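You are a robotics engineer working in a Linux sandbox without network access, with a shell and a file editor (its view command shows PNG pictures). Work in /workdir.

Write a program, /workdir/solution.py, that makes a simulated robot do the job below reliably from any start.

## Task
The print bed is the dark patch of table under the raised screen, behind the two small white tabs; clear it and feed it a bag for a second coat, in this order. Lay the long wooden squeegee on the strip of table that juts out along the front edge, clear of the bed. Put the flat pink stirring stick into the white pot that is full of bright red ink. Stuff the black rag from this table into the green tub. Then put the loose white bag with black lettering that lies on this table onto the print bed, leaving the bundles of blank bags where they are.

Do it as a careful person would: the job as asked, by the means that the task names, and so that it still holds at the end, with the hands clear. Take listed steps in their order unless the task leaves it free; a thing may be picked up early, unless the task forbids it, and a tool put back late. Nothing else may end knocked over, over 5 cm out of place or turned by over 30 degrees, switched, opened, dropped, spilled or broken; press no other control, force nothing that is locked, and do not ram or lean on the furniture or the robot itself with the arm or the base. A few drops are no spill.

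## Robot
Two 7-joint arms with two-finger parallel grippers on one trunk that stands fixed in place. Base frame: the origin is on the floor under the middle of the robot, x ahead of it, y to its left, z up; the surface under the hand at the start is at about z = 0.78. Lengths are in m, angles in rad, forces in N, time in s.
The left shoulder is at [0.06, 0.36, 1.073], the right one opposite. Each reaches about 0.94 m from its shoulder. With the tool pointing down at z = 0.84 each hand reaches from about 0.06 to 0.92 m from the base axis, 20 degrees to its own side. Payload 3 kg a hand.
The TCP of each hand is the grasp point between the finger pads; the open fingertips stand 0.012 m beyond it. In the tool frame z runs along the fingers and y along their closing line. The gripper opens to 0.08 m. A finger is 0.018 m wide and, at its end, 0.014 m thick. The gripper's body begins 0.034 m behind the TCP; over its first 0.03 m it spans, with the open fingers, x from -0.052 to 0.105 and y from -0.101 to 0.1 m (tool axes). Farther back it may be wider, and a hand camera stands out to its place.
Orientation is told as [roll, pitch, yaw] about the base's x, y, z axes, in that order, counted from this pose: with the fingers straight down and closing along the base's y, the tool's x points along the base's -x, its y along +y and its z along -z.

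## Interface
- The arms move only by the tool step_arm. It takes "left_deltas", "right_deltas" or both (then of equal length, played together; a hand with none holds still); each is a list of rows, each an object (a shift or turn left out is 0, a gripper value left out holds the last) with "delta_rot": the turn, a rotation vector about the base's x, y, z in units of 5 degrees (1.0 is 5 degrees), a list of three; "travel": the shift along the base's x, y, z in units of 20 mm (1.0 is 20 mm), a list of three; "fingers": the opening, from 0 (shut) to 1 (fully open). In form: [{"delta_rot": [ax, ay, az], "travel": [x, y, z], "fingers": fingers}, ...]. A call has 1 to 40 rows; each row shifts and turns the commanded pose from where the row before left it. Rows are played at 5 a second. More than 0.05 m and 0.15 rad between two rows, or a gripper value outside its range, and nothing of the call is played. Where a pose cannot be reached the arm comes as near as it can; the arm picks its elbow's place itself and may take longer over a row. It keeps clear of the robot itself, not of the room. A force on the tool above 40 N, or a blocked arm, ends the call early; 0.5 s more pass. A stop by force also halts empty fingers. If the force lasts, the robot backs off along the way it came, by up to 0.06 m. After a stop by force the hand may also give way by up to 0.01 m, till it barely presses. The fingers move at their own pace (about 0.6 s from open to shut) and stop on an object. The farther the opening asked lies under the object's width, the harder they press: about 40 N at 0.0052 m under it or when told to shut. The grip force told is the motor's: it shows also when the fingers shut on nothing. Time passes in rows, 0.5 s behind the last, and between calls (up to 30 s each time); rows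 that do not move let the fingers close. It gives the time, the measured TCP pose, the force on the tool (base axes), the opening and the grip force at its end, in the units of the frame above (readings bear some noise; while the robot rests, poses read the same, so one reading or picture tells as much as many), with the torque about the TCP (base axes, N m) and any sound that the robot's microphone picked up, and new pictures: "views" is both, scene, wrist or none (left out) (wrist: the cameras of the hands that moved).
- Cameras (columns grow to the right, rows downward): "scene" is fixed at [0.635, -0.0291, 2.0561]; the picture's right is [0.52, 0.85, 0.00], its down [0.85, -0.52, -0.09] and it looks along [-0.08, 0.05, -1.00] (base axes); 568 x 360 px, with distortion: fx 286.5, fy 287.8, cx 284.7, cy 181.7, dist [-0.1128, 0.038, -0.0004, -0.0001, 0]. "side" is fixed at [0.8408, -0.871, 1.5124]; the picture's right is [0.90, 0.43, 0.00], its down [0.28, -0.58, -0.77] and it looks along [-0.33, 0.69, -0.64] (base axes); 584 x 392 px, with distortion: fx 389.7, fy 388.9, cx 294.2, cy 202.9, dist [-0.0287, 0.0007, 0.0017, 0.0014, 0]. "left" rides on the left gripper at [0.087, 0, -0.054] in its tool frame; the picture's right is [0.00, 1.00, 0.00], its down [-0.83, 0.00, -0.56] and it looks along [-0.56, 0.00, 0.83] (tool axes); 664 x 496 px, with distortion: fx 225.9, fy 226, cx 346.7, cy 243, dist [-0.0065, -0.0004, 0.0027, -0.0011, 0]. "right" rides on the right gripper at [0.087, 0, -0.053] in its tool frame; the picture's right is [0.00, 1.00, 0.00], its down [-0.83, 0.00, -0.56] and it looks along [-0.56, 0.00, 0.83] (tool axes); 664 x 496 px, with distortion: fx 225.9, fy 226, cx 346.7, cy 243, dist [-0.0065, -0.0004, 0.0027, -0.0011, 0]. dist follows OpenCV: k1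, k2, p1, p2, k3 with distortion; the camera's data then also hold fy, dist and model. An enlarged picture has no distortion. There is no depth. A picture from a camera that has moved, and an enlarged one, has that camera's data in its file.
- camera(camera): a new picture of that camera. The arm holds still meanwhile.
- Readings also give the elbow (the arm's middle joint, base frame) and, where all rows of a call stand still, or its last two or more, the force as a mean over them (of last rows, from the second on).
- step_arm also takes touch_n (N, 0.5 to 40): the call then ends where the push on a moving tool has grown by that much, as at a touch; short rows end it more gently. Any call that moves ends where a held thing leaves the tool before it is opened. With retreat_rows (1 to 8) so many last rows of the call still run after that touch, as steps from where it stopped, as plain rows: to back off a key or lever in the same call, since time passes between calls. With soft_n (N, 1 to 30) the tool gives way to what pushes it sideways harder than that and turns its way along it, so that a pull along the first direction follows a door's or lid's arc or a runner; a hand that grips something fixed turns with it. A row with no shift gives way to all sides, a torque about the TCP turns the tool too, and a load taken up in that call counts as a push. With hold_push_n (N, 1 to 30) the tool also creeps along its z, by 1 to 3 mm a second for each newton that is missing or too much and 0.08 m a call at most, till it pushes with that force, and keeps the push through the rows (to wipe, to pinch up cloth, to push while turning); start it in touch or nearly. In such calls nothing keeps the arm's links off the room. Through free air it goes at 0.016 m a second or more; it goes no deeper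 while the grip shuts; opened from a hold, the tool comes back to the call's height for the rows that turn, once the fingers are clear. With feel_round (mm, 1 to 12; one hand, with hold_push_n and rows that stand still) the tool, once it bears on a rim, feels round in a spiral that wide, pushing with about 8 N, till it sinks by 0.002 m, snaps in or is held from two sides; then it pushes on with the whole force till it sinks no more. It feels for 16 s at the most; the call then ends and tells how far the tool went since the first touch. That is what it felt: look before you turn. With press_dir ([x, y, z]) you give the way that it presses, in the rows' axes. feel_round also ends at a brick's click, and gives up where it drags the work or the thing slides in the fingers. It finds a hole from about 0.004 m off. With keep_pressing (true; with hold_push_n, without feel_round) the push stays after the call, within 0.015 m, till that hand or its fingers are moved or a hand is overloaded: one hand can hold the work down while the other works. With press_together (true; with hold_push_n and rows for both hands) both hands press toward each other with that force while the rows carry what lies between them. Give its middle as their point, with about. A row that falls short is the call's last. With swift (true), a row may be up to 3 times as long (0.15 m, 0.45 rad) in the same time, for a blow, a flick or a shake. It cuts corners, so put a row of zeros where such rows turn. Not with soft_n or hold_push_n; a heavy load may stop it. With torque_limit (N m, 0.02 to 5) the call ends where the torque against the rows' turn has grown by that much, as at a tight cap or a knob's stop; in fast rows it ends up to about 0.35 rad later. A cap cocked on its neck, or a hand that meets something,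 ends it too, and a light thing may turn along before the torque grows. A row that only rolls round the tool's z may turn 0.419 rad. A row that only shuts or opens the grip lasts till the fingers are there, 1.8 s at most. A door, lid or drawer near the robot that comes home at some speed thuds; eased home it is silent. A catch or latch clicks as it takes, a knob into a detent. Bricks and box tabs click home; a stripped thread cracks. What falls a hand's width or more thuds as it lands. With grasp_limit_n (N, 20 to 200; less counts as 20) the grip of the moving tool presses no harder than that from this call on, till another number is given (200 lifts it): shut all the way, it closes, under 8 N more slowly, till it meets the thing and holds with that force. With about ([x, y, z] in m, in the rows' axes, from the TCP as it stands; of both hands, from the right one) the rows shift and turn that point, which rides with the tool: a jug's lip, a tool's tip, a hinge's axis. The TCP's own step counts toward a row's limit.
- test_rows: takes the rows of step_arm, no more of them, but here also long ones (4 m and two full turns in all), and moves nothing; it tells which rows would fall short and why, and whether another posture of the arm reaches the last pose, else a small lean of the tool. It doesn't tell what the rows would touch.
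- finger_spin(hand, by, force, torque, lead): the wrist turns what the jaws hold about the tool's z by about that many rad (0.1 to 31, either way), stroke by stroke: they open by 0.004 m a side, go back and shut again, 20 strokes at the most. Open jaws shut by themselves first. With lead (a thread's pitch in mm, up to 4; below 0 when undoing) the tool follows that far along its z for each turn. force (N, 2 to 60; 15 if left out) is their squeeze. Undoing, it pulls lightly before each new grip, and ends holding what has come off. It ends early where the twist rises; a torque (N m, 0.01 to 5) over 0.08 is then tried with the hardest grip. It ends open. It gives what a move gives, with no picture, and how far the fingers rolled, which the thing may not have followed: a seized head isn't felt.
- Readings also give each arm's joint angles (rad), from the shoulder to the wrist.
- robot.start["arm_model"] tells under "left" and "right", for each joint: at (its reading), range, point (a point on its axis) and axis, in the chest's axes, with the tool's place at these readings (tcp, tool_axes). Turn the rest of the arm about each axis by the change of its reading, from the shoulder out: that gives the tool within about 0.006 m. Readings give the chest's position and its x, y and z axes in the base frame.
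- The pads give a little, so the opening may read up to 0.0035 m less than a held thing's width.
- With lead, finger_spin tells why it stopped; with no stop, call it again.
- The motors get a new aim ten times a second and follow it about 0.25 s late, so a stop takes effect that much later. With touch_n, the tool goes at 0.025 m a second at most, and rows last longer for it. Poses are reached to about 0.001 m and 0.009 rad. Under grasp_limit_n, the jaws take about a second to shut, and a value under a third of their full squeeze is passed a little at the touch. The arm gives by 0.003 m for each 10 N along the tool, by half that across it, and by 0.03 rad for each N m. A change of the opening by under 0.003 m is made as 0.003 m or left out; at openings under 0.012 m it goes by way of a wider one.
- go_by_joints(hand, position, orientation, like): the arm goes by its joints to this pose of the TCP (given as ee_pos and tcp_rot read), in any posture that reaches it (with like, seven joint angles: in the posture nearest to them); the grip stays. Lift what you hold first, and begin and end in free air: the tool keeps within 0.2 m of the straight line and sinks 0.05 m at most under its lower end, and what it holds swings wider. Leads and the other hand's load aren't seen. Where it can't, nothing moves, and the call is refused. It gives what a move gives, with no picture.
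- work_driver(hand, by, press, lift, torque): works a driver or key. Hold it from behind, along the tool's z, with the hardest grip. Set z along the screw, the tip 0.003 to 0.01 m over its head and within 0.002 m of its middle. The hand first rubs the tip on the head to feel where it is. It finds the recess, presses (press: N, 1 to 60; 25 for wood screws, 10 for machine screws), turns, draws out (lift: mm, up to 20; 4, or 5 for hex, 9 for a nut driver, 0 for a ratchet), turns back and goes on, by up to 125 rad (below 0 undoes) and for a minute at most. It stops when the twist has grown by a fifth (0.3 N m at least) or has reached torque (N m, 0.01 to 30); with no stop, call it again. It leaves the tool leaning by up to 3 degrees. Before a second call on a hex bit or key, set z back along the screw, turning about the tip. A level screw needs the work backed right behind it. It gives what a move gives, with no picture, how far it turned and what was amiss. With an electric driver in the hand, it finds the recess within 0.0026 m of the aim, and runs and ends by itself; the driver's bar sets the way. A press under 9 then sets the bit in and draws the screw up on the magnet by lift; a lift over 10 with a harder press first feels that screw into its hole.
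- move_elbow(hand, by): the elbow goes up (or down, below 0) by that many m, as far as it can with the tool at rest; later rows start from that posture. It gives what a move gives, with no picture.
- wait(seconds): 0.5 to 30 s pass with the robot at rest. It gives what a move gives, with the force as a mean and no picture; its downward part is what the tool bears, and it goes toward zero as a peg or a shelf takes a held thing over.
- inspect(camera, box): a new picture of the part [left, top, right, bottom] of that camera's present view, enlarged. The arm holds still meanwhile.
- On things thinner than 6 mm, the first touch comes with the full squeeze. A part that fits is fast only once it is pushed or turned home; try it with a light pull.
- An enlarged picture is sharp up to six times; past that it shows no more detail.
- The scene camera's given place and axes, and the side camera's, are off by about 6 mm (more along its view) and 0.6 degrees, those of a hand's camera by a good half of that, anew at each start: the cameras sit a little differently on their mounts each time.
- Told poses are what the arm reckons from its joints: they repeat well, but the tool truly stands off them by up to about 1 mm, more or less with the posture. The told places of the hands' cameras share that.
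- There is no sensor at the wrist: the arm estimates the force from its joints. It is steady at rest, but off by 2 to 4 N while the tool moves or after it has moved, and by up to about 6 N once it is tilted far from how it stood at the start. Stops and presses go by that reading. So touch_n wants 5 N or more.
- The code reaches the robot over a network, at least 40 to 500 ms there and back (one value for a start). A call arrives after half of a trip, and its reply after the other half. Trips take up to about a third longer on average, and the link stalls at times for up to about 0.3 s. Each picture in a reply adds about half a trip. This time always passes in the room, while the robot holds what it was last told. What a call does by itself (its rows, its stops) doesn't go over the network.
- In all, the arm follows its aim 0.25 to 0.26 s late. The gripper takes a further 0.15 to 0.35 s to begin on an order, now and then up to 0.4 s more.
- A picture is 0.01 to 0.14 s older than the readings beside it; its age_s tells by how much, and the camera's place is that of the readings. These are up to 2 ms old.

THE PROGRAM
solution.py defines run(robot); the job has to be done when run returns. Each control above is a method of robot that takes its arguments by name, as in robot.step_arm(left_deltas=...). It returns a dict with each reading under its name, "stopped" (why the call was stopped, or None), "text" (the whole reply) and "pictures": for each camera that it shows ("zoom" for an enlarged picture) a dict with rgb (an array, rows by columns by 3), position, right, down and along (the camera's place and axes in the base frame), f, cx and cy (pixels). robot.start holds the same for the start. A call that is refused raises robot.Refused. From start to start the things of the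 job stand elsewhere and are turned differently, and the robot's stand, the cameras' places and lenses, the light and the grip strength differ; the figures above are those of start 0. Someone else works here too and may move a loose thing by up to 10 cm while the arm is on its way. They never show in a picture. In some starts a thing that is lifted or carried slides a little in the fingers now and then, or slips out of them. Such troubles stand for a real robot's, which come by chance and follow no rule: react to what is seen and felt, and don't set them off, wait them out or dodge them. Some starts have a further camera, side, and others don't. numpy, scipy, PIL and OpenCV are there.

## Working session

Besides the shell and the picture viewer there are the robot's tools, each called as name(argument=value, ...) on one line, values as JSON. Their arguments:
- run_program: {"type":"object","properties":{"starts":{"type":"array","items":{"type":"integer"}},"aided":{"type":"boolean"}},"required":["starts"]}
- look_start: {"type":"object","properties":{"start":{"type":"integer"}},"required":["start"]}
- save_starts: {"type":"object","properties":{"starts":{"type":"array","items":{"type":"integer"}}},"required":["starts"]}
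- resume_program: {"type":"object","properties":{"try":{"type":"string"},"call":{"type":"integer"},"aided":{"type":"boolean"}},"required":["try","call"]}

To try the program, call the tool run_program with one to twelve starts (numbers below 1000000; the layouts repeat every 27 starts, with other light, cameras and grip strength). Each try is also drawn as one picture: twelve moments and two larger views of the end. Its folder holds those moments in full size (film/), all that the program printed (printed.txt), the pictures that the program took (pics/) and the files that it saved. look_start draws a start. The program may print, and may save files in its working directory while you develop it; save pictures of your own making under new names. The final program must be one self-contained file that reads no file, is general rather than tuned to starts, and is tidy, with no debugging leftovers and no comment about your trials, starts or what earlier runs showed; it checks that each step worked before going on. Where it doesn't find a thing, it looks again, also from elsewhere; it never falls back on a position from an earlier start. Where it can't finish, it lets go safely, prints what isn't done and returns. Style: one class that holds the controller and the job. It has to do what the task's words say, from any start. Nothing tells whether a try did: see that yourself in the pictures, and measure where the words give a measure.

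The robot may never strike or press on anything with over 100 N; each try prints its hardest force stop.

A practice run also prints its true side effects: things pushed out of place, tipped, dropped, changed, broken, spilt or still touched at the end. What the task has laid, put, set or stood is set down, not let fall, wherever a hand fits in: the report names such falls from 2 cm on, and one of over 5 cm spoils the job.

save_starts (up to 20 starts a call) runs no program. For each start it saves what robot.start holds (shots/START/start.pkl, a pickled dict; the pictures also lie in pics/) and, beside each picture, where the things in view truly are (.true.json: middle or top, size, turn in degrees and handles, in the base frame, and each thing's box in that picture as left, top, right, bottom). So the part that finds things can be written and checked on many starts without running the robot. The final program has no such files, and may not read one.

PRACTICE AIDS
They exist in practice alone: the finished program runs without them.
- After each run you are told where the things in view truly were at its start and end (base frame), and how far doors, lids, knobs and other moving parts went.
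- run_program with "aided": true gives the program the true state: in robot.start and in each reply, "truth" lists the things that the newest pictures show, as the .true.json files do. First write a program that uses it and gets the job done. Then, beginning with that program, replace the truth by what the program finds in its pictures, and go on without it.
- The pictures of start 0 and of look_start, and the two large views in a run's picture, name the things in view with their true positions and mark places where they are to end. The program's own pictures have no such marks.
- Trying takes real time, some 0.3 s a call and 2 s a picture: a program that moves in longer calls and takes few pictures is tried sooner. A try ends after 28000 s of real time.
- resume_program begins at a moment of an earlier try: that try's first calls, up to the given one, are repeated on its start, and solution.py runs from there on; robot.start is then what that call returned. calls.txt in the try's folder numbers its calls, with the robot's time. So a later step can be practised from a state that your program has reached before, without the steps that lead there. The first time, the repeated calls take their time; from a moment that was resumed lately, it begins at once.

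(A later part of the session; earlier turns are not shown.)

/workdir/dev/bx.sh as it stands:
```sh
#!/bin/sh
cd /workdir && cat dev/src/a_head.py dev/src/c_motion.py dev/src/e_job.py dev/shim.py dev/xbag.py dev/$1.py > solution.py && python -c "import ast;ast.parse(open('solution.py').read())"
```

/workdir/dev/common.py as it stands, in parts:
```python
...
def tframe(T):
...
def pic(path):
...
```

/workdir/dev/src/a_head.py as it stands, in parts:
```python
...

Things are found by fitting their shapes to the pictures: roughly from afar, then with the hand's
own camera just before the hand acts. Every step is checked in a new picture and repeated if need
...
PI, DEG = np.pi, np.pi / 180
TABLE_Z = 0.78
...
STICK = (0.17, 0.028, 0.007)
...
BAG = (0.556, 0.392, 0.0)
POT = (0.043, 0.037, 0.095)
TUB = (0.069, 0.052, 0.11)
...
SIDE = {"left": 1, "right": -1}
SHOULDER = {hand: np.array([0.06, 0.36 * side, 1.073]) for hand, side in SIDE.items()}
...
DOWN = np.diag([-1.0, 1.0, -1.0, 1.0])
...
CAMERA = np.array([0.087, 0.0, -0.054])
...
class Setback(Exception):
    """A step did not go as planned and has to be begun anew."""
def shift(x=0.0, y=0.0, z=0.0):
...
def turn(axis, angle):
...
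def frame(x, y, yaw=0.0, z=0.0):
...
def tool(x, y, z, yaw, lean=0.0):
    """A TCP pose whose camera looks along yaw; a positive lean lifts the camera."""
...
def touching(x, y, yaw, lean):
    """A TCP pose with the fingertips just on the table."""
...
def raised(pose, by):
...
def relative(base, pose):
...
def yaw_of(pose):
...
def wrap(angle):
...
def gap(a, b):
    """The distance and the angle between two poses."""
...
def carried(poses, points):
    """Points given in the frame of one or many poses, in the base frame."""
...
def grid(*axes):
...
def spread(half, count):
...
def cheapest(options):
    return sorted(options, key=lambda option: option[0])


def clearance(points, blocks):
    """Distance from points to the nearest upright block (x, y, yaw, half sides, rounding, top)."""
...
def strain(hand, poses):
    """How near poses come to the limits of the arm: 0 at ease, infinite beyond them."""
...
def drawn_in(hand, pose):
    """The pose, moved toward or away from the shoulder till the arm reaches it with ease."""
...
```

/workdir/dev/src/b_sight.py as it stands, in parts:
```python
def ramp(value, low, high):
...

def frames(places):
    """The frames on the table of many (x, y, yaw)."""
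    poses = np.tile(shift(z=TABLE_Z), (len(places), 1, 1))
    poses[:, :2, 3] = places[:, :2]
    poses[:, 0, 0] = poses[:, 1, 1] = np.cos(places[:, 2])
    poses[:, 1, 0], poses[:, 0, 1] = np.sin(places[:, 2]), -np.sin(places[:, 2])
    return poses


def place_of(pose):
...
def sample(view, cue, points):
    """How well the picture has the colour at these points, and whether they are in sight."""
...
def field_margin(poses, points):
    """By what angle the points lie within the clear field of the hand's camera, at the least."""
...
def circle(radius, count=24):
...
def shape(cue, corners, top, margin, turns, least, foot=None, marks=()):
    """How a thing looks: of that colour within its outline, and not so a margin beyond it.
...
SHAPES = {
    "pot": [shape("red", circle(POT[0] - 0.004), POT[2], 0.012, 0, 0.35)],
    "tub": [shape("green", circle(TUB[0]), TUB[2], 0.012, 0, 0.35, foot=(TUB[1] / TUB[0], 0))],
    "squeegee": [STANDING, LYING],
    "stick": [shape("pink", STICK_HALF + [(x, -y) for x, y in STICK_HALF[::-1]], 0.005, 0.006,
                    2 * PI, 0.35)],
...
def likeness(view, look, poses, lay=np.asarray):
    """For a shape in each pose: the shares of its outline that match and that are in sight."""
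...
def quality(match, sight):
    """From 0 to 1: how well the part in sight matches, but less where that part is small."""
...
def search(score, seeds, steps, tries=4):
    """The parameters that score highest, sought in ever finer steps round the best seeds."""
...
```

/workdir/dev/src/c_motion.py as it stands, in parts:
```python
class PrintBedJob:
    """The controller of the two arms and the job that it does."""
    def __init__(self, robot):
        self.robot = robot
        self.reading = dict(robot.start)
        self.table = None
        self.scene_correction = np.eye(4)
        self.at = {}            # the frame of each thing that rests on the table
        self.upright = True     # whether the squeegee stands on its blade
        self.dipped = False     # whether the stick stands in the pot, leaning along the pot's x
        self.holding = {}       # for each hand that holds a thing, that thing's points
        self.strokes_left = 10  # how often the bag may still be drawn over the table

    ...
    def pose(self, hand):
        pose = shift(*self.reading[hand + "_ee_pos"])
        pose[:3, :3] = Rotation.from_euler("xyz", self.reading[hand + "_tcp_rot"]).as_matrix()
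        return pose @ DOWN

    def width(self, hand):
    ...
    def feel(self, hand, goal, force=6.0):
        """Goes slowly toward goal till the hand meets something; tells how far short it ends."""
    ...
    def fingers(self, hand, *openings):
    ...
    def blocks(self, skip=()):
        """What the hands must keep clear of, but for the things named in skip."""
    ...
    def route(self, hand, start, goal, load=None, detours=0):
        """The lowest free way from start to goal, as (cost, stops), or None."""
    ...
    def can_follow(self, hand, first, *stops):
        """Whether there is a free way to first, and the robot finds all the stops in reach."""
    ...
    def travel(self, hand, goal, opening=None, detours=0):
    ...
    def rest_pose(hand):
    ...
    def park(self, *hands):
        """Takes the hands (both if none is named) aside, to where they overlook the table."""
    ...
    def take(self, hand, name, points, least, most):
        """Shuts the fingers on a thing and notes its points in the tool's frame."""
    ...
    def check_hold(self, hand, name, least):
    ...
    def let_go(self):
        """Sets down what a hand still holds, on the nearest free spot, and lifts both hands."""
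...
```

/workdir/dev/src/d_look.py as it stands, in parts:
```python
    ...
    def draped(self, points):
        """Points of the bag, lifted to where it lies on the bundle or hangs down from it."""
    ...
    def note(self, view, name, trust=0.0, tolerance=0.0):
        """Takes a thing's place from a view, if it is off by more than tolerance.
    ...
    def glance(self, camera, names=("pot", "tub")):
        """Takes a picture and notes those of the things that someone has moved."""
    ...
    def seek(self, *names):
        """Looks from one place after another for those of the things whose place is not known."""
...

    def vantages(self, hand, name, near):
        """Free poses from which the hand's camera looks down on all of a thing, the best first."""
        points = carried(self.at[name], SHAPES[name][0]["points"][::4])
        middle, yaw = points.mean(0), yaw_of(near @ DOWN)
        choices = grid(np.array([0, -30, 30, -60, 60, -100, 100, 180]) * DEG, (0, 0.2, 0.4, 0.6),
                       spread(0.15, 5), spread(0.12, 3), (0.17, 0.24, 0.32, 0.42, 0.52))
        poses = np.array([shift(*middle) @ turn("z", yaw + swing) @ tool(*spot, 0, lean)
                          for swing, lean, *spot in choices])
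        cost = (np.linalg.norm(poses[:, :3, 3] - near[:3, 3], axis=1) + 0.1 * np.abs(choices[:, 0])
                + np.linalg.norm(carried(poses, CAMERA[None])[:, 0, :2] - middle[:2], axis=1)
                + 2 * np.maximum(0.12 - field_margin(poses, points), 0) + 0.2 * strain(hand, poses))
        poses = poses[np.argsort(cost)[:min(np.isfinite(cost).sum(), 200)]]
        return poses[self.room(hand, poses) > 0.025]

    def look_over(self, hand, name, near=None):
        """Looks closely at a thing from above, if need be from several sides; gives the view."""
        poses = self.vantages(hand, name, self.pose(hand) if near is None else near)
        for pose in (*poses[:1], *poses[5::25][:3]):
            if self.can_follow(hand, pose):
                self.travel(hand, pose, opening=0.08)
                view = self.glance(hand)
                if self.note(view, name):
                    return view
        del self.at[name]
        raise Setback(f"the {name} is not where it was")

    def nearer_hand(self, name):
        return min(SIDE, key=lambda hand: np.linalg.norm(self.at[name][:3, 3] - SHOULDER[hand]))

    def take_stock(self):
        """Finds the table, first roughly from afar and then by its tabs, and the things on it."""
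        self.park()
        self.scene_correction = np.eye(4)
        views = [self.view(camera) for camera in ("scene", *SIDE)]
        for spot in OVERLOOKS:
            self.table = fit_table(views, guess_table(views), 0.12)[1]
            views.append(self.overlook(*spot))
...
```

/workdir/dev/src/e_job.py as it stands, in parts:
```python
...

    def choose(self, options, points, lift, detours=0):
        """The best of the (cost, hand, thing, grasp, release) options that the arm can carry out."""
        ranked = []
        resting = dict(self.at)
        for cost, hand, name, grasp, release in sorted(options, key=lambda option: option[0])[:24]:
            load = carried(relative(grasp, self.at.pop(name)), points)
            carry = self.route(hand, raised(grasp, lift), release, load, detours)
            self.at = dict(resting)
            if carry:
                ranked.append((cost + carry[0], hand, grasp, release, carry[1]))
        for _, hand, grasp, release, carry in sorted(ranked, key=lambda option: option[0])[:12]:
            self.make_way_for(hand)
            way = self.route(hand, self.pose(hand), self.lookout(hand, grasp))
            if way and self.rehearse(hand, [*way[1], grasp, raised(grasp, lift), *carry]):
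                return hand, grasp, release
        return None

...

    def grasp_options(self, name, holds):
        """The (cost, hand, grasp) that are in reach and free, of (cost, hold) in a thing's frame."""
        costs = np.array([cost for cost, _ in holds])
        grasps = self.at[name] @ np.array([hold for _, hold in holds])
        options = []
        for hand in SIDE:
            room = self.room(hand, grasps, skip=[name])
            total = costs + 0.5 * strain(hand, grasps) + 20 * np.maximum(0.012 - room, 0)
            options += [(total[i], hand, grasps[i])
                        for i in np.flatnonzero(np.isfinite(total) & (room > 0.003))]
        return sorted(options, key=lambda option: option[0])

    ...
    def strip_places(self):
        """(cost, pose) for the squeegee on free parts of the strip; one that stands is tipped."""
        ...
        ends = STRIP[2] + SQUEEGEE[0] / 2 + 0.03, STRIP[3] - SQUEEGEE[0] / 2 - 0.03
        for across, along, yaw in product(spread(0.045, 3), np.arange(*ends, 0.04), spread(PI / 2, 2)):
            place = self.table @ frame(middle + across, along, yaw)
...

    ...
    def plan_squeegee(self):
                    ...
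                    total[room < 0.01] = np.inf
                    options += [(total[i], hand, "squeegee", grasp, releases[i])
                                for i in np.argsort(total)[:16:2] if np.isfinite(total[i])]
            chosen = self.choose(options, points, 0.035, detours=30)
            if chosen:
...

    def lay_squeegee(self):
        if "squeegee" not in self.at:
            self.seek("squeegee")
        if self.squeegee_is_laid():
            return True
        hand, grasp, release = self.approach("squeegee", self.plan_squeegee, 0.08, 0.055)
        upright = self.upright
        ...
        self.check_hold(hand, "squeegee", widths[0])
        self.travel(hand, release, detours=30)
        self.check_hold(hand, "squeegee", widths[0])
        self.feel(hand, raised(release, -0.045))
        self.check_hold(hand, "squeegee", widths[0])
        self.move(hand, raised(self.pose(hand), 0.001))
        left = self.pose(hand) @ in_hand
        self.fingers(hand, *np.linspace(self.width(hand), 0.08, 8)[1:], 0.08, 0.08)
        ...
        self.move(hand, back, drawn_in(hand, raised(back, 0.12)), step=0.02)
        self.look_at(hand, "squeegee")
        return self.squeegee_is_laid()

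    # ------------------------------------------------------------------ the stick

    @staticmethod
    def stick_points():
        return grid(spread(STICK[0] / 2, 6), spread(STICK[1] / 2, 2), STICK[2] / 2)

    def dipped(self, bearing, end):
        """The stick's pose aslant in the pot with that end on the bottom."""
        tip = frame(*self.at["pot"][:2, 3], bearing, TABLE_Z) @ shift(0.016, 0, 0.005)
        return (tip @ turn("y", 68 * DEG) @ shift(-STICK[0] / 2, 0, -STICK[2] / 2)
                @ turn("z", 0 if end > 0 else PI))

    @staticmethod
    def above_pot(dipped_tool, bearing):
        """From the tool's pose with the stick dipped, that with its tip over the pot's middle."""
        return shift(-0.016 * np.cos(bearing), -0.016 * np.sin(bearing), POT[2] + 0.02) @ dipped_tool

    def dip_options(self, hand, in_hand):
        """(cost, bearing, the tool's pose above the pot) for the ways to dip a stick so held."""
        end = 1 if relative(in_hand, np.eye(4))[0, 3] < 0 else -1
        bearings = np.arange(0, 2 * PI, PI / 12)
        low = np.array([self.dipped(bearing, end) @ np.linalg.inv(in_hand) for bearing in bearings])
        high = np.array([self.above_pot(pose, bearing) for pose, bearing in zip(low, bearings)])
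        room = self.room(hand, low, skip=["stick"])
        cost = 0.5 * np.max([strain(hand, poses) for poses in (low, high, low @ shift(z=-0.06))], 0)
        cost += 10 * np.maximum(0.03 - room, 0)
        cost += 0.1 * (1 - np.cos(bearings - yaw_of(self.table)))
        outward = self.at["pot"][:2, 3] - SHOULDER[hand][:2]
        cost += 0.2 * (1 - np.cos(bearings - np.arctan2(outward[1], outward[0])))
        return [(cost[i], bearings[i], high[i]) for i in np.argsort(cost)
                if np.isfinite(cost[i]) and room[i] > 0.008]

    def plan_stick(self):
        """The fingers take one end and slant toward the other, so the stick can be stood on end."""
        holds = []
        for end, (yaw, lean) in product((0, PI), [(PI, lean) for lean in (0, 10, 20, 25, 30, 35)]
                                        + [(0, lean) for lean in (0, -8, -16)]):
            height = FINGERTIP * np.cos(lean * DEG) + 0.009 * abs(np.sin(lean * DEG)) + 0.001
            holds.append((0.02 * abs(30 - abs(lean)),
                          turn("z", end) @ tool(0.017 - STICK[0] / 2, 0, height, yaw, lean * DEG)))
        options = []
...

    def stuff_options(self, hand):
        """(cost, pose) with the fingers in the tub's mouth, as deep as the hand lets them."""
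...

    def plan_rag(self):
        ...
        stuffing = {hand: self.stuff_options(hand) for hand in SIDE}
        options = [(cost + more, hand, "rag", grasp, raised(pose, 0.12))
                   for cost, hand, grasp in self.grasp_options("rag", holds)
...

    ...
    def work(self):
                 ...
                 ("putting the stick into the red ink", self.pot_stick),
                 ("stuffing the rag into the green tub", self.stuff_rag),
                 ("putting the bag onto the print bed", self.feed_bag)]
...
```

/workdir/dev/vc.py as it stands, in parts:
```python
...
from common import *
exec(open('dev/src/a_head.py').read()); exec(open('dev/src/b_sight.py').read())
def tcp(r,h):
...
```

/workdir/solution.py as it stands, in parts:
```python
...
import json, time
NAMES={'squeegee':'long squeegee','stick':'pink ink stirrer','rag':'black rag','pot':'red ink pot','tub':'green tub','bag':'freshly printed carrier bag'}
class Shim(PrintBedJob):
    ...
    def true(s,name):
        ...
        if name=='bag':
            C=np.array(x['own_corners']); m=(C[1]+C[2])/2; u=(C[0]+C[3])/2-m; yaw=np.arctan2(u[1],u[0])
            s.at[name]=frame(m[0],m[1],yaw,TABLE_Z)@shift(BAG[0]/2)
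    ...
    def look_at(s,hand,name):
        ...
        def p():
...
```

```bash
cd /workdir && python - <<'EOF'
s=open('dev/src/d_look.py').read()
a=s.index('    def vantages('); b=s.index('    def nearer_hand')
s=s[:a]+'''    def vantages(self, hand, name, near):
        """Free poses round near from which the hand's camera sees all of a thing, the best first.

        An empty hand looks straight down on it; one that holds something keeps its attitude.
        """
        points = carried(self.at[name], SHAPES[name][0]["points"][::4])
        if hand in self.holding:
            offsets = grid(spread(0.18, 9), spread(0.18, 9), (0, 0.05))
            poses, cost = np.array([shift(*offset) @ near for offset in offsets]), 0.0
        else:
            middle, yaw = points.mean(0), yaw_of(near @ DOWN)
            choices = grid(np.array([0, -30, 30, -60, 60, -100, 100, 180]) * DEG, (0, 0.2, 0.4, 0.6),
                           spread(0.15, 5), spread(0.12, 3), (0.17, 0.24, 0.32, 0.42, 0.52))
            poses = np.array([shift(*middle) @ turn("z", yaw + swing) @ tool(*spot, 0, lean)
                              for swing, lean, *spot in choices])
            aside = carried(poses, CAMERA[None])[:, 0, :2] - middle[:2]
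            cost = np.linalg.norm(aside, axis=1) + 0.1 * np.abs(choices[:, 0])
        margin = field_margin(poses, points) - (0 if hand in self.holding else 0.12)
        cost += (np.linalg.norm(poses[:, :3, 3] - near[:3, 3], axis=1) + 2 * np.maximum(-margin, 0)
                 + 0.05 * strain(hand, poses))
        poses = poses[np.argsort(cost)[:min(np.isfinite(cost).sum(), 200)]]
        return poses[self.room(hand, poses, self.holding.get(hand)) > 0.012]

    def look_over(self, hand, name, near=None):
        """Looks closely at a thing, if need be from several sides; gives the view that shows it."""
        poses = self.vantages(hand, name, self.pose(hand) if near is None else near)
        for pose in (*poses[:1], *poses[6::15][:3]):
            if self.can_follow(hand, pose):
                self.travel(hand, pose, opening=None if hand in self.holding else 0.08)
                view = self.glance(hand, {"pot", "tub"} - {name})
                if self.note(view, name):
                    return view
        del self.at[name]
        raise Setback(f"the {name} is not where it was")

'''+s[b:]
open('dev/src/d_look.py','w').write(s)

s=open('dev/src/b_sight.py').read()
s=s.replace('''def frames(places):
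    """The frames on the table of many (x, y, yaw)."""
    poses = np.tile(shift(z=TABLE_Z), (len(places), 1, 1))''','''def frames(places, z=TABLE_Z):
    """The frames of many (x, y, yaw)."""
    poses = np.tile(shift(z=z), (len(places), 1, 1))''')
s+='''def tow_courses(start, goal, spot, count=200, steps=32):
    """Random courses (x, y, yaw) of the bag while a spot of it is drawn toward its goal.

    The bag swings in behind the spot like a trailer. With each place comes the effort so far,
    which is great where the bag is pushed.
    """
    arm = complex(*spot)
    ends = [complex(x, y) + arm * np.exp(1j * yaw) for x, y, yaw in (start, goal)]
    scatter = np.array([0, 0.2, 0.2, 0.03]) * (abs(ends[1] - ends[0]) + 0.05)
    noise = np.random.default_rng(0).normal(size=(count, 4, 2)) @ (1, 1j)
    t = np.linspace(0, 1, steps)
    paths = ((np.linspace(*ends, 4) + scatter * noise)
             @ np.array([(1 - t) ** 3, 3 * t * (1 - t) ** 2, 3 * t ** 2 * (1 - t), t ** 3]))
    yaws, effort = np.full(paths.shape, start[2]), np.full(paths.shape, 0.01)
    for i in range(steps - 1):
        pull = (paths[:, i + 1] - paths[:, i]) * np.conj(arm * np.exp(1j * yaws[:, i]))
        yaws[:, i + 1] = yaws[:, i] + pull.imag / (abs(arm) ** 2 + (BAG[0] ** 2 + BAG[1] ** 2) / 12)
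        effort[:, i + 1] = effort[:, i] + (0.03 * abs(pull) + np.maximum(-pull.real, 0)) / abs(arm)
    middles = paths - arm * np.exp(1j * yaws)
    return np.stack([middles.real, middles.imag, yaws], -1), effort


'''
open('dev/src/b_sight.py','w').write(s)

s=open('dev/src/e_job.py').read()
a=s.index('    def choose('); b=s.index('    def grasp_options')
s=s[:a]+'''    def choose(self, name, options, points, lift, detours=0):
        """The best (hand, grasp, release) that works out, of options that begin with their cost."""
        ranked, resting = [], self.at.pop(name)
        for cost, hand, grasp, release in cheapest(options)[:24]:
            load = carried(relative(grasp, resting), points)
            carry = self.route(hand, raised(grasp, lift), release, load, detours)
            if carry:
                ranked.append((cost + carry[0], hand, grasp, release, carry[1]))
        self.at[name] = resting
        for _, hand, grasp, release, carry in cheapest(ranked)[:12]:
            if self.can_follow(hand, drawn_in(hand, raised(grasp, 0.1)), grasp, raised(grasp, lift),
                               *carry):
                return hand, grasp, release
        return None

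    def approach(self, name, plan, opening, hover):
        """Brings a hand to just above a thing, till two looks show that thing in the same place.

        Gives what plan gave, with the grasp set to that place.
        """
        planned, upright, unsure = None, self.upright, True
        for _ in range(10):
            before = self.at[name]
            distance, angle = (1, 1) if planned is None else gap(planned, before)
            if distance > 0.02 or angle > 0.12 or upright != self.upright:
                planned, upright, chosen = before, self.upright, plan()
                if chosen is None:
                    raise Setback(f"no arm can get at the {name} where it lies")
                hand, hold, rest = chosen[0], relative(planned, chosen[1]), chosen[2]
            if unsure:
                self.look_over(hand, name, before @ hold)
                unsure = False
                continue
            self.travel(hand, drawn_in(hand, raised(before @ hold, hover)), opening=opening)
            seen = self.note(self.glance(hand), name, trust=0.12)
            distance, angle = gap(before, self.at[name])
            if seen and distance < min(0.6 * SHAPES[name][0]["margin"], 0.01) and angle < 0.04:
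                return hand, self.at[name] @ hold, rest
            unsure = not seen or distance > 0.04
        raise Setback(f"the {name} is not seen in the same place twice")

'''+s[b:]
s=s.replace("return sorted(options, key=lambda option: option[0])","return cheapest(options)")
s=s.replace("product(spread(0.045, 3), np.arange(*ends, 0.04)","product(spread(0.035, 3), np.arange(*ends, 0.04)")
s=s.replace('''options += [(total[i], hand, "squeegee", grasp, releases[i])''','''options += [(total[i], hand, grasp, releases[i])''')
s=s.replace('self.choose(options, points, 0.035, detours=30)','self.choose("squeegee", options, points, 0.035, detours=30)')
s=s.replace('''        if "squeegee" not in self.at:
            self.seek("squeegee")
''','''        self.seek("squeegee", "pot", "tub")
''')
s=s.replace('self.plan_squeegee, 0.08, 0.055)','self.plan_squeegee, 0.08, 0.08)')
s=s.replace('''        self.travel(hand, release, detours=30)
        self.check_hold(hand, "squeegee", widths[0])
''','''        self.travel(hand, release, detours=30)
        self.check_hold(hand, "squeegee", widths[0])
        self.glance("scene")
        if self.room(hand, raised(release, -0.02)[None], self.holding[hand])[0] < 0.002:
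            raise Setback("the place for the squeegee is no longer free")
''')
s=s.replace('self.look_at(hand, "squeegee")','self.look_over(hand, "squeegee")')

a=s.index('    # ------------------------------------------------------------------ the stick'); b=s.index('    def stuff_options')
s=s[:a]+'''    # ------------------------------------------------------------------ the stick

    @staticmethod
    def stick_points():
        return grid(spread(STICK[0] / 2, 6), spread(STICK[1] / 2, 2), STICK[2] / 2)

    @staticmethod
    def free_end(in_hand):
        """Which end of the stick, 1 or -1 along its x, points away from the fingers."""
        return 1 if np.linalg.inv(in_hand)[0, 3] < 0 else -1

    def dip(self, bearing, in_hand):
        """The tool's poses with the stick aslant over the pot's middle, and then on its bottom."""
        pot = frame(*self.at["pot"][:2, 3], bearing, TABLE_Z)
        held = (turn("y", 68 * DEG) @ shift(-STICK[0] / 2, 0, -STICK[2] / 2)
                @ turn("z", 0 if self.free_end(in_hand) > 0 else PI) @ np.linalg.inv(in_hand))
        return pot @ shift(z=POT[2] + 0.025) @ held, pot @ shift(0.016, 0, 0.005) @ held

    def dip_options(self, hand, in_hand):
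        """(cost, bearing) for the ways to dip a stick so held, the best first."""
        bearings = np.arange(0, 2 * PI, PI / 12)
        high, low = np.swapaxes([self.dip(bearing, in_hand) for bearing in bearings], 0, 1)
        room = self.room(hand, low, skip=["stick"])
        cost = 0.5 * np.max([strain(hand, poses) for poses in (low, high, low @ shift(z=-0.06))], 0)
        cost += 10 * np.maximum(0.03 - room, 0)
        cost += 0.1 * (1 - np.cos(bearings - yaw_of(self.table)))
        outward = self.at["pot"][:2, 3] - SHOULDER[hand][:2]
        cost += 0.2 * (1 - np.cos(bearings - np.arctan2(outward[1], outward[0])))
        return [(cost[i], bearings[i]) for i in np.argsort(cost)
                if np.isfinite(cost[i]) and room[i] > 0.008]

    def plan_stick(self):
        """The fingers take one end and slant toward the other, so the stick can be stood on end."""
        slants = [(PI, lean) for lean in (0, 10, 20, 25, 30, 35)] + [(0, lean) for lean in (0, -8, -16)]
        holds = [(0.02 * abs(30 - abs(lean)),
                  turn("z", end) @ touching(0.017 - STICK[0] / 2, 0, yaw, lean * DEG))
                 for end, (yaw, lean) in product((0, PI), slants)]
        options = []
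        for cost, hand, grasp in self.grasp_options("stick", holds):
            in_hand = relative(grasp, self.at["stick"])
            options += [(cost + more, hand, grasp, self.dip(bearing, in_hand)[0])
                        for more, bearing in self.dip_options(hand, in_hand)[:6:2]]
        return self.choose("stick", options, self.stick_points(), 0.06)

    def stick_in_hand(self, view, hand, in_hand):
        """The stick's pose in the tool's frame as the view shows it: it may have swung or slid."""
        look, pinch = {**SHAPES["stick"][0], "margin": 0.002}, shift(z=0.007)

        def poses(moves):
            return np.array([pinch @ turn("y", swing) @ shift(0, aside, -pinch[2, 3]) @ in_hand
                             @ shift(slide) for swing, slide, aside in moves])

        def score(moves):
            return (quality(*likeness(view, look, self.pose(hand) @ poses(moves)))
                    - 0.08 * ramp(np.abs(moves[:, 0]), 0, 0.15) - np.abs(moves[:, 1]))

        seeds = grid(spread(1.6, 33), spread(0.02, 5), spread(0.006, 7))
        move = search(score, seeds, (0.1, 0.01, 0.002), tries=2)[None]
        return poses(move)[0] if score(move)[0] > 0.3 else in_hand

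    def lower_into_pot(self, hand, in_hand):
        """Brings the held stick down to the bottom of the pot, as pot and stick now are."""
        for _ in range(5):
            for _, bearing in self.dip_options(hand, in_hand)[:8]:
                if self.can_follow(hand, *self.dip(bearing, in_hand)):
                    break
            else:
                raise Setback("the stick cannot be brought to the pot")
            planned = self.dip(bearing, in_hand)[0]
            view = self.look_over(hand, "pot", planned)
            self.check_hold(hand, "stick", 0.008)
            in_hand = self.stick_in_hand(view, hand, in_hand)
            self.holding[hand] = carried(in_hand, self.stick_points())
            high, low = self.dip(bearing, in_hand)
            if gap(planned, high)[0] > 0.025:
                continue
            self.travel(hand, high)
            self.check_hold(hand, "stick", 0.008)
            short, pot = self.feel(hand, raised(low, -0.008), force=5.0), self.at["pot"]
            self.check_hold(hand, "stick", 0.008)
            in_field = field_margin(self.pose(hand), carried(pot, np.array([(0, 0, POT[2])]))) > 0.1
            seen = not in_field or self.note(self.view(hand), "pot")
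            if short < 0.04 and seen and gap(pot, self.at["pot"])[0] < 0.025:
                return
            self.move(hand, high, step=0.02)
        raise Setback("the stick did not go into the pot")

    def stick_is_in_pot(self, view):
        """Whether pink runs from within the pot out over its rim; notes which way it leans."""
        best = 0.0, 0.0
        for bearing, foot in grid(np.arange(0, 2 * PI, PI / 18), (-0.033, -0.015, 0)):
            slant = np.arctan2(POT[2], POT[0] - foot)
            stick = self.at["pot"] @ turn("z", bearing) @ shift(foot) @ turn("y", -slant)
            points = carried(stick, grid(np.linspace(0.085, 0.165, 12), spread(0.007, 3), 0.003))
            pink = np.multiply(*sample(view, "pink", points)).reshape(2, 6, 3).max(2).mean(1)
            best = max(best, (pink.min(), bearing))
        self.dipped = best[0] > 0.5
        self.at["pot"] = self.at["pot"] @ turn("z", best[1])
        return self.dipped

    def pot_stick(self):
        self.seek("pot", "tub")
        if "stick" not in self.at:
            if self.stick_is_in_pot(self.look_over(self.nearer_hand("pot"), "pot")):
                return True
            self.seek("stick")
        hand, grasp, _ = self.approach("stick", self.plan_stick, 0.055, 0.05)
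        self.move(hand, raised(grasp, 0.02))
        if self.feel(hand, raised(grasp, -0.008)) > 0.022:
            raise Setback("the fingers met something beside the stick")
        self.move(hand, raised(self.pose(hand), 0.0007))
        in_hand = self.take(hand, "stick", self.stick_points(), 0.012, 0.034)
        holds_wide_end = self.width(hand) > 0.023
        if holds_wide_end != (self.free_end(in_hand) < 0):
            in_hand = in_hand @ turn("z", PI)
        self.move(hand, raised(self.pose(hand), 0.06), step=0.02)
        self.check_hold(hand, "stick", 0.008)
        self.lower_into_pot(hand, in_hand)
        self.fingers(hand, *np.linspace(self.width(hand), 0.06, 4)[1:], 0.06)
        del self.holding[hand]
        self.move(hand, self.pose(hand) @ shift(z=-0.06), step=0.02)
        view = self.view(hand)
        self.move(hand, drawn_in(hand, raised(self.pose(hand), 0.06)))
        return self.note(view, "pot") and self.stick_is_in_pot(view)

    # ------------------------------------------------------------------ the rag

    @staticmethod
    def rag_points():
        return grid(spread(0.06, 3), spread(0.06, 3), -0.055)

'''+s[b:]
a=s.index('        options = [(cost + more, hand, "rag"')
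s=s[:a]+'''        options = [(cost + more, hand, grasp, raised(pose, 0.12))
                   for cost, hand, grasp in self.grasp_options("rag", holds)
                   for more, pose in stuffing[hand][:3]]
        return self.choose("rag", options, self.rag_points(), 0.12)

    def over_tub(self, hand):
        """Brings the hand above the tub as it now stands; gives the pose inside it."""
        for _ in range(6):
            for _, inside in self.stuff_options(hand)[:8]:
                if self.can_follow(hand, raised(inside, 0.12), inside):
                    break
            else:
                raise Setback("the hand cannot be brought to the tub")
            tub = self.at["tub"]
            self.look_over(hand, "tub", raised(inside, 0.12))
            if gap(tub, self.at["tub"])[0] < 0.008:
                inside = shift(*(self.at["tub"] - tub)[:3, 3]) @ inside
                self.travel(hand, raised(inside, 0.095))
                return inside
        raise Setback("the tub is not seen in the same place twice")

    def rag_is_in_tub(self, hand):
        """Whether the rag lies in the tub with the rim clear; what lies on the rim is poked in."""
        for pokes_left in (2, 1, 0):
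            view, tub = self.look_over(hand, "tub"), self.at["tub"]
            rings = [carried(tub, np.c_[circle(TUB[0] + out, 48), np.full(48, TUB[2])])
                     for out in (-0.007, -0.002, 0.003)]
            covered = np.min([np.multiply(*sample(view, "black", ring)) for ring in rings], 0)
            if (covered > 0.5).sum() < 3:
                hollow = carried(tub, grid(spread(0.03, 7), spread(0.03, 7), TUB[2] / 2))
                return np.multiply(*sample(view, "black", hollow)).mean() > 0.2
            if pokes_left:
                inside = self.over_tub(hand)
                self.fingers(hand, 0.02)
                self.feel(hand, inside, force=8.0)
                self.move(hand, raised(inside, 0.1), step=0.015)
        return False

    def stuff_rag(self):
        self.seek("pot", "tub")
        if "rag" not in self.at:
            if self.rag_is_in_tub(self.nearer_hand("tub")):
                return True
            self.seek("rag")
        hand, grasp, _ = self.approach("rag", self.plan_rag, 0.08, 0.07)
        self.move(hand, raised(grasp, 0.03))
        self.feel(hand, raised(grasp, -0.01))
        self.fingers(hand, 0)
        self.take(hand, "rag", self.rag_points(), 0.0008, 0.03)
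        self.move(hand, drawn_in(hand, raised(self.pose(hand), 0.12)), step=0.02)
        self.check_hold(hand, "rag", 0.0008)
        inside = self.over_tub(hand)
        self.check_hold(hand, "rag", 0.0008)
        self.feel(hand, inside, force=8.0)
        self.fingers(hand, 0.03, 0.05, 0.05)
        del self.holding[hand]
        self.move(hand, raised(self.pose(hand), 0.07), step=0.015)
        return self.rag_is_in_tub(hand)

    # ------------------------------------------------------------------ the bag

    def bag_place(self):
        """The bag's (x, y, yaw) on the table, and that which it is to have."""
        place = place_of(relative(self.table, self.at["bag"]))
        return place, np.array([0, 0, place[2] + wrap(PI - 2 * place[2]) / 2])

    def bag_is_within(self, distance, angle):
        x, y, yaw = np.subtract(*self.bag_place())
        return np.hypot(x, y) < distance and abs(yaw) < angle

    def stroke_options(self):
        """(cost, hand, spot, lean, opening, course, costs along it) for strokes off the print.

        Shut fingers tow the bag; two open fingertips set it straight when it is nearly there.
        """
        (start, goal), front = self.bag_place(), -BAG[0] / 2
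        grips = [((front + 0.045, y), 0.0) for y in (-0.16, -0.125, -0.075, 0.075, 0.125, 0.16)]
        grips += [((front + 0.115, y), 0.0) for y in spread(0.125, 5)]
        if self.bag_is_within(0.08, 12 * DEG):
            grips += [((x, y), 0.08) for x in (front + 0.115, -front - 0.1) for y in spread(0.06, 3)]
        corners = grid(spread(BAG[0] / 2, 3), spread(BAG[1] / 2, 2), 0.06)
        options = []
        for spot, opening in grips:
            if opening:
                courses, costs = np.linspace(start, goal, 12)[None], 0.05 * abs(spot[1])
            else:
                courses, costs = tow_courses(start, goal, spot)
            bags = self.table @ frames(courses.reshape(-1, 3), 0).reshape(*courses.shape[:2], 4, 4)
            tips = carried(bags, np.array([(*spot, 0)]))[..., 0, :]
            slope = (self.draped(tips[0, :1]) - tips[0, :1])[0, 2]
            crowding = np.maximum(-clearance(carried(bags, corners), self.blocks()).min(-1), 0)
            x, y, yaw = np.moveaxis(courses - goal, -1, 0)
            costs += (np.hypot(x, 0.4 * yaw) + 0.3 * np.abs(y) + 10 * max(slope - 0.013, 0)
                      + 2 * np.maximum.accumulate(crowding, 1) + 0.01 * (spot[0] > 0))
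            for hand, (lean, reach) in product(SIDE, ((0, 0.795), (12, 0.835), (24, 0.865))):
                beyond = np.linalg.norm((tips - SHOULDER[hand])[..., :2], axis=-1) > reach
                total = np.where(beyond.cumsum(1) > 0, np.inf, costs + 0.0006 * lean)
                best = np.argmin(total.min(1))
                if np.isfinite(total[best, 1]):
                    options.append((total.min(), hand, spot, lean * DEG, opening, bags[best],
                                    total[best]))
        return cheapest(options)

    def plan_stroke(self):
        """The hand, where it presses, and the (opening, poses) with which it gains the most."""
        strokes = []
        for _, hand, spot, lean, opening, course, costs in self.stroke_options()[:16]:
            for yaw in np.arange(0, 2 * PI, PI if opening else PI / 6):
                poses = course @ touching(*spot, yaw, lean)
                tension = np.maximum.accumulate(strain(hand, poses))
                if np.isfinite(tension[1]):
                    blocked = (self.room(hand, poses) < 0.003).cumsum() > 0
                    total = np.where(blocked, np.inf, costs + 0.004 * tension)
                    if np.argmin(total) > 0:
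                        strokes.append((total.min(), hand, opening, poses[:np.argmin(total) + 1]))
        for _, hand, opening, poses in cheapest(strokes)[:12]:
            if self.can_follow(hand, drawn_in(hand, raised(poses[0], 0.16)), *poses[::4], poses[-1]):
                return hand, poses[0], (opening, poses)
        return None

    def draw_bag(self):
        """One stroke with the fingertips pressed on the bag; gives the hand that made it."""
        hand, press, (opening, stroke) = self.approach("bag", self.plan_stroke, 0.08, 0.16)
        self.move(hand, raised(press, 0.06), opening=opening)
        if self.feel(hand, raised(press, -0.008)) > 0.055:
            raise Setback("the fingertips did not come down on the bag")
        start = self.pose(hand)
        errors = np.linspace(1, 0, len(stroke))[:, None] * (start - stroke[0])[:3, 3]
        stops = [shift(*error[:2], start[2, 3] - pose[2, 3]) @ pose
                 for pose, error in zip(stroke, errors)]
        self.play(hand, stops[1:], 0.02, 0.08, hold_push_n=8 if opening else 5, press_dir=[0, 0, -1])
        moved = self.pose(hand) @ relative(start, self.at["bag"])
        self.at["bag"] = frame(*place_of(moved), TABLE_Z)
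        self.move(hand, raised(self.pose(hand), 0.06), step=0.02)
        return hand

    def feed_bag(self):
        """Slides the bag onto the bed under the fingertips, so that it stays flat and unsmeared."""
        self.seek("bag", "pot", "tub")
        while self.strokes_left and not self.bag_is_within(0.015, 3 * DEG):
            self.strokes_left -= 1
            hand = self.draw_bag()
            if self.bag_is_within(0.03, 6 * DEG) or not self.strokes_left:
                self.look_over(hand, "bag")
        return self.bag_is_within(0.035, 7 * DEG)

    # ------------------------------------------------------------------ the job

    def review(self):
        """Looks over the table once more and puts right what has been moved since."""
        self.park()
        self.glance("scene", ("squeegee", "bag"))
        return self.lay_squeegee() and self.feed_bag()

    def persist(self, what, step, name):
        """Tries a step till it is seen to be done; after a setback its thing is sought anew."""
        for _ in range(6):
            try:
                if step():
                    return True
            except Setback as setback:
                print(f"{what}: {setback}")
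                self.withdraw()
                self.at.pop(name, None)
        return False

    def withdraw(self):
        try:
            self.let_go()
        except Setback as setback:
            print(f"taking the hands clear: {setback}")

    def work(self):
        steps = [("finding the things", self.take_stock, None),
                 ("laying the squeegee on the front strip", self.lay_squeegee, "squeegee"),
                 ("putting the stick into the red ink", self.pot_stick, "stick"),
                 ("stuffing the rag into the green tub", self.stuff_rag, "rag"),
                 ("putting the bag onto the print bed", self.feed_bag, "bag"),
                 ("checking that all has stayed in place", self.review, "squeegee")]
        while steps and self.persist(*steps[0]):
            print("Done:", steps.pop(0)[0])
        self.withdraw()
        for what, _, _ in steps:
            print("Not done:", what)


def run(robot):
    PrintBedJob(robot).work()
'''
open('dev/src/e_job.py','w').write(s)
EOF
cat > dev/build.sh <<'EOF'
#!/bin/sh
# build.sh [extra files]: concatenates the sources (and dev extras) into solution.py
cd /workdir && cat dev/src/a_head.py dev/src/b_sight.py dev/src/c_motion.py dev/src/d_look.py dev/src/e_job.py "$@" > solution.py && python -c "import ast;ast.parse(open('solution.py').read())"
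EOF
chmod +x dev/build.sh
cat > dev/off.py <<'EOF'
import sys,time,json,os; sys.path.insert(0,'/workdir/dev')
from common import *
for f in ('a_head','b_sight','c_motion','d_look','e_job'): exec(compile(open(f'/workdir/dev/src/{f}.py').read(),f,'exec')) if f in('a_head','b_sight') else None
exec(compile(''.join(open(f'/workdir/dev/src/{f}.py').read() for f in ('c_motion','d_look','e_job')),'cls','exec'))
NAMES={'squeegee':'long squeegee','stick':'pink ink stirrer','rag':'black rag','pot':'red ink pot','tub':'green tub','bag':'freshly printed carrier bag'}
def true_frame(x,name,tab):
    if name=='bag':
        C=np.array(x['own_corners']); m=(C[1]+C[2])/2; u=(C[0]+C[3])/2-m; c=C.mean(0)
        return frame(c[0],c[1],np.arctan2(u[1],u[0]),TABLE_Z)
    if name=='rag': return frame(*x['centre'][:2],yaw_of(tab),TABLE_Z)
    return frame(*x['centre'][:2],x['yaw']*DEG if name in('squeegee','stick') else 0,TABLE_Z)
class Fake:
    class Refused(Exception): pass
    def __init__(s,start): s.start=start
    def test_rows(s,**a): return {'text':'ok'}
class Off(PrintBedJob):
    """teleporting robot for planner tests"""
    def put(s,hand,pose):
        s.reading[hand+'_ee_pos']=pose[:3,3]; s.reading[hand+'_tcp_rot']=Rotation.from_matrix((pose@DOWN)[:3,:3]).as_euler('xyz')
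    def play(s,hand,stops,*a,**k): s.put(hand,stops[-1]); return True
def layout(n):
    d,T=load(n); o,R=tframe(T); j=Off(Fake(d)); j.table=frame(*o,np.arctan2(R[1,0],R[0,0]),TABLE_Z)
    for k,v in NAMES.items(): j.at[k]=true_frame(T[v],k,j.table)
    j.upright=T[NAMES['squeegee']]['tilt']<45
    for h in SIDE: j.put(h,j.rest_pose(h))
    return j
def logged(l):
    j=Off(Fake(l['reading'])); j.table=np.array(l['table']) if l['table'] else None
    j.at={k:np.array(v) for k,v in l['prior'].items() if k in NAMES}
    j.robot.camera=lambda camera:{'pictures':{camera:pic(l['file'])}}
    return j,j.view(l['cam'])
def truth(l,name):
    T=dict(l['all']); T.update({x['name']:x for x in l['truth']}); x=T[NAMES[name]]
    return true_frame(x,name,np.array(l['table'])),x
EOF
cat > dev/p1.py <<'EOF'
exec(open('dev/off.py').read())
rng=np.random.default_rng(1)
for n in eval(sys.argv[1]):
    j=layout(n); [j.at.pop(k) for k in ('squeegee','stick','rag')]; j.dipped=True; j.at['pot']=j.at['pot']@turn('z',PI+yaw_of(j.table))
    if len(sys.argv)>2:
        a=rng.uniform(0,2*PI); j.at['bag']=shift(0.1*np.cos(a),0.1*np.sin(a))@j.at['bag']
    out=[]; t=time.time()
    for k in range(8):
        if j.bag_is_within(0.015,3*DEG): break
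        c=j.plan_stroke()
        if c is None: out.append('NONE'); break
        h,p,(op,poses)=c; spot=relative(j.at['bag'],p); lean=np.arccos(-p[2,2])/DEG
        L=np.linalg.norm(np.diff(poses[:,:3,3],axis=0),axis=1).sum(); e=rng.normal(size=3)*L*(0.04,0.04,0.12)*(0.3 if op else 1)
        j.at['bag']=frame(*(place_of(poses[-1]@np.linalg.inv(spot))+e),TABLE_Z); j.put(h,raised(poses[-1],0.06))
        pl=j.bag_place()[0]
        out.append('%s%s(%.2f,%.2f)l%.0f L%.2f>%.2f,%.2f,%.0f'%(h[0],'N' if op else '',spot[0,3],spot[1,3],lean,L,pl[0],pl[1],pl[2]/DEG))
    print(n,j.table[:2,3].round(2),'%.0fs'%(time.time()-t),' | '.join(out),flush=True)
EOF
python dev/p1.py "[0,1,4,6,10,13,15,17,22,23,24,25,26]"
```

```text
0 [ 0.74 -0.09] 2s l(-0.23,0.12)l0 L0.30>-0.00,0.44,91 | l(-0.16,0.00)l12 L0.31>-0.02,0.14,91 | r(-0.16,0.00)l0 L0.18>-0.01,0.00,91 | rN(-0.16,0.00)l0 L0.01>0.00,0.00,90
1 [ 0.74 -0.14] 1s r(-0.23,-0.12)l12 L0.70>-0.02,-0.01,86 | rN(-0.16,0.00)l0 L0.03>0.00,0.00,90
4 [ 0.79 -0.14] 1s l(-0.23,0.12)l0 L0.30>-0.01,0.43,90 | r(-0.23,0.07)l0 L0.49>-0.04,0.02,100 | rN(-0.16,0.00)l0 L0.02>-0.00,-0.00,90
6 [ 0.74 -0.19] 0s r(-0.23,-0.12)l12 L0.70>-0.01,0.00,89
10 [0.73 0.46] 1s l(-0.23,-0.13)l12 L0.45>0.06,0.12,76 | l(-0.16,0.12)l0 L0.16>0.01,-0.01,91
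13 [ 0.79 -0.14] 1s l(-0.23,0.12)l0 L0.30>-0.01,0.41,90 | r(-0.16,0.00)l24 L0.42>0.00,-0.02,88 | rN(-0.16,0.00)l0 L0.02>-0.00,-0.00,90
15 [0.74 0.01] 1s l(-0.23,0.12)l0 L0.30>-0.00,0.43,89 | l(-0.16,0.00)l12 L0.40>0.01,0.05,91 | rN(-0.16,0.00)l0 L0.05>-0.00,0.00,90
17 [ 0.74 -0.19] 1s r(-0.23,-0.12)l12 L0.62>0.06,0.01,90 | rN(-0.16,0.00)l0 L0.06>-0.00,-0.00,90
22 [0.74 0.01] 2s l(-0.23,0.12)l0 L0.30>-0.00,0.44,88 | l(-0.16,0.00)l12 L0.42>-0.02,0.03,88 | rN(-0.16,0.00)l0 L0.04>0.00,0.00,90
23 [ 0.79 -0.19] 1s r(-0.23,-0.12)l12 L0.66>-0.01,0.05,82 | rN(-0.16,0.00)l0 L0.06>-0.00,0.00,90
24 [ 0.74 -0.19] 1s r(-0.23,-0.12)l12 L0.69>-0.01,-0.02,74 | r(-0.23,-0.07)l0 L0.09>0.02,-0.01,87 | rN(-0.16,0.00)l0 L0.01>0.00,-0.00,90
25 [0.74 0.11] 1s l(-0.23,0.12)l0 L0.81>-0.04,0.02,99 | rN(-0.16,0.00)l0 L0.03>-0.00,0.00,90
26 [ 0.84 -0.14] 1s l(-0.23,0.12)l0 L0.30>0.01,0.44,90 | r(-0.23,0.07)l12 L0.46>-0.04,0.04,88 | rN(-0.16,0.00)l0 L0.06>-0.00,0.00,90
```

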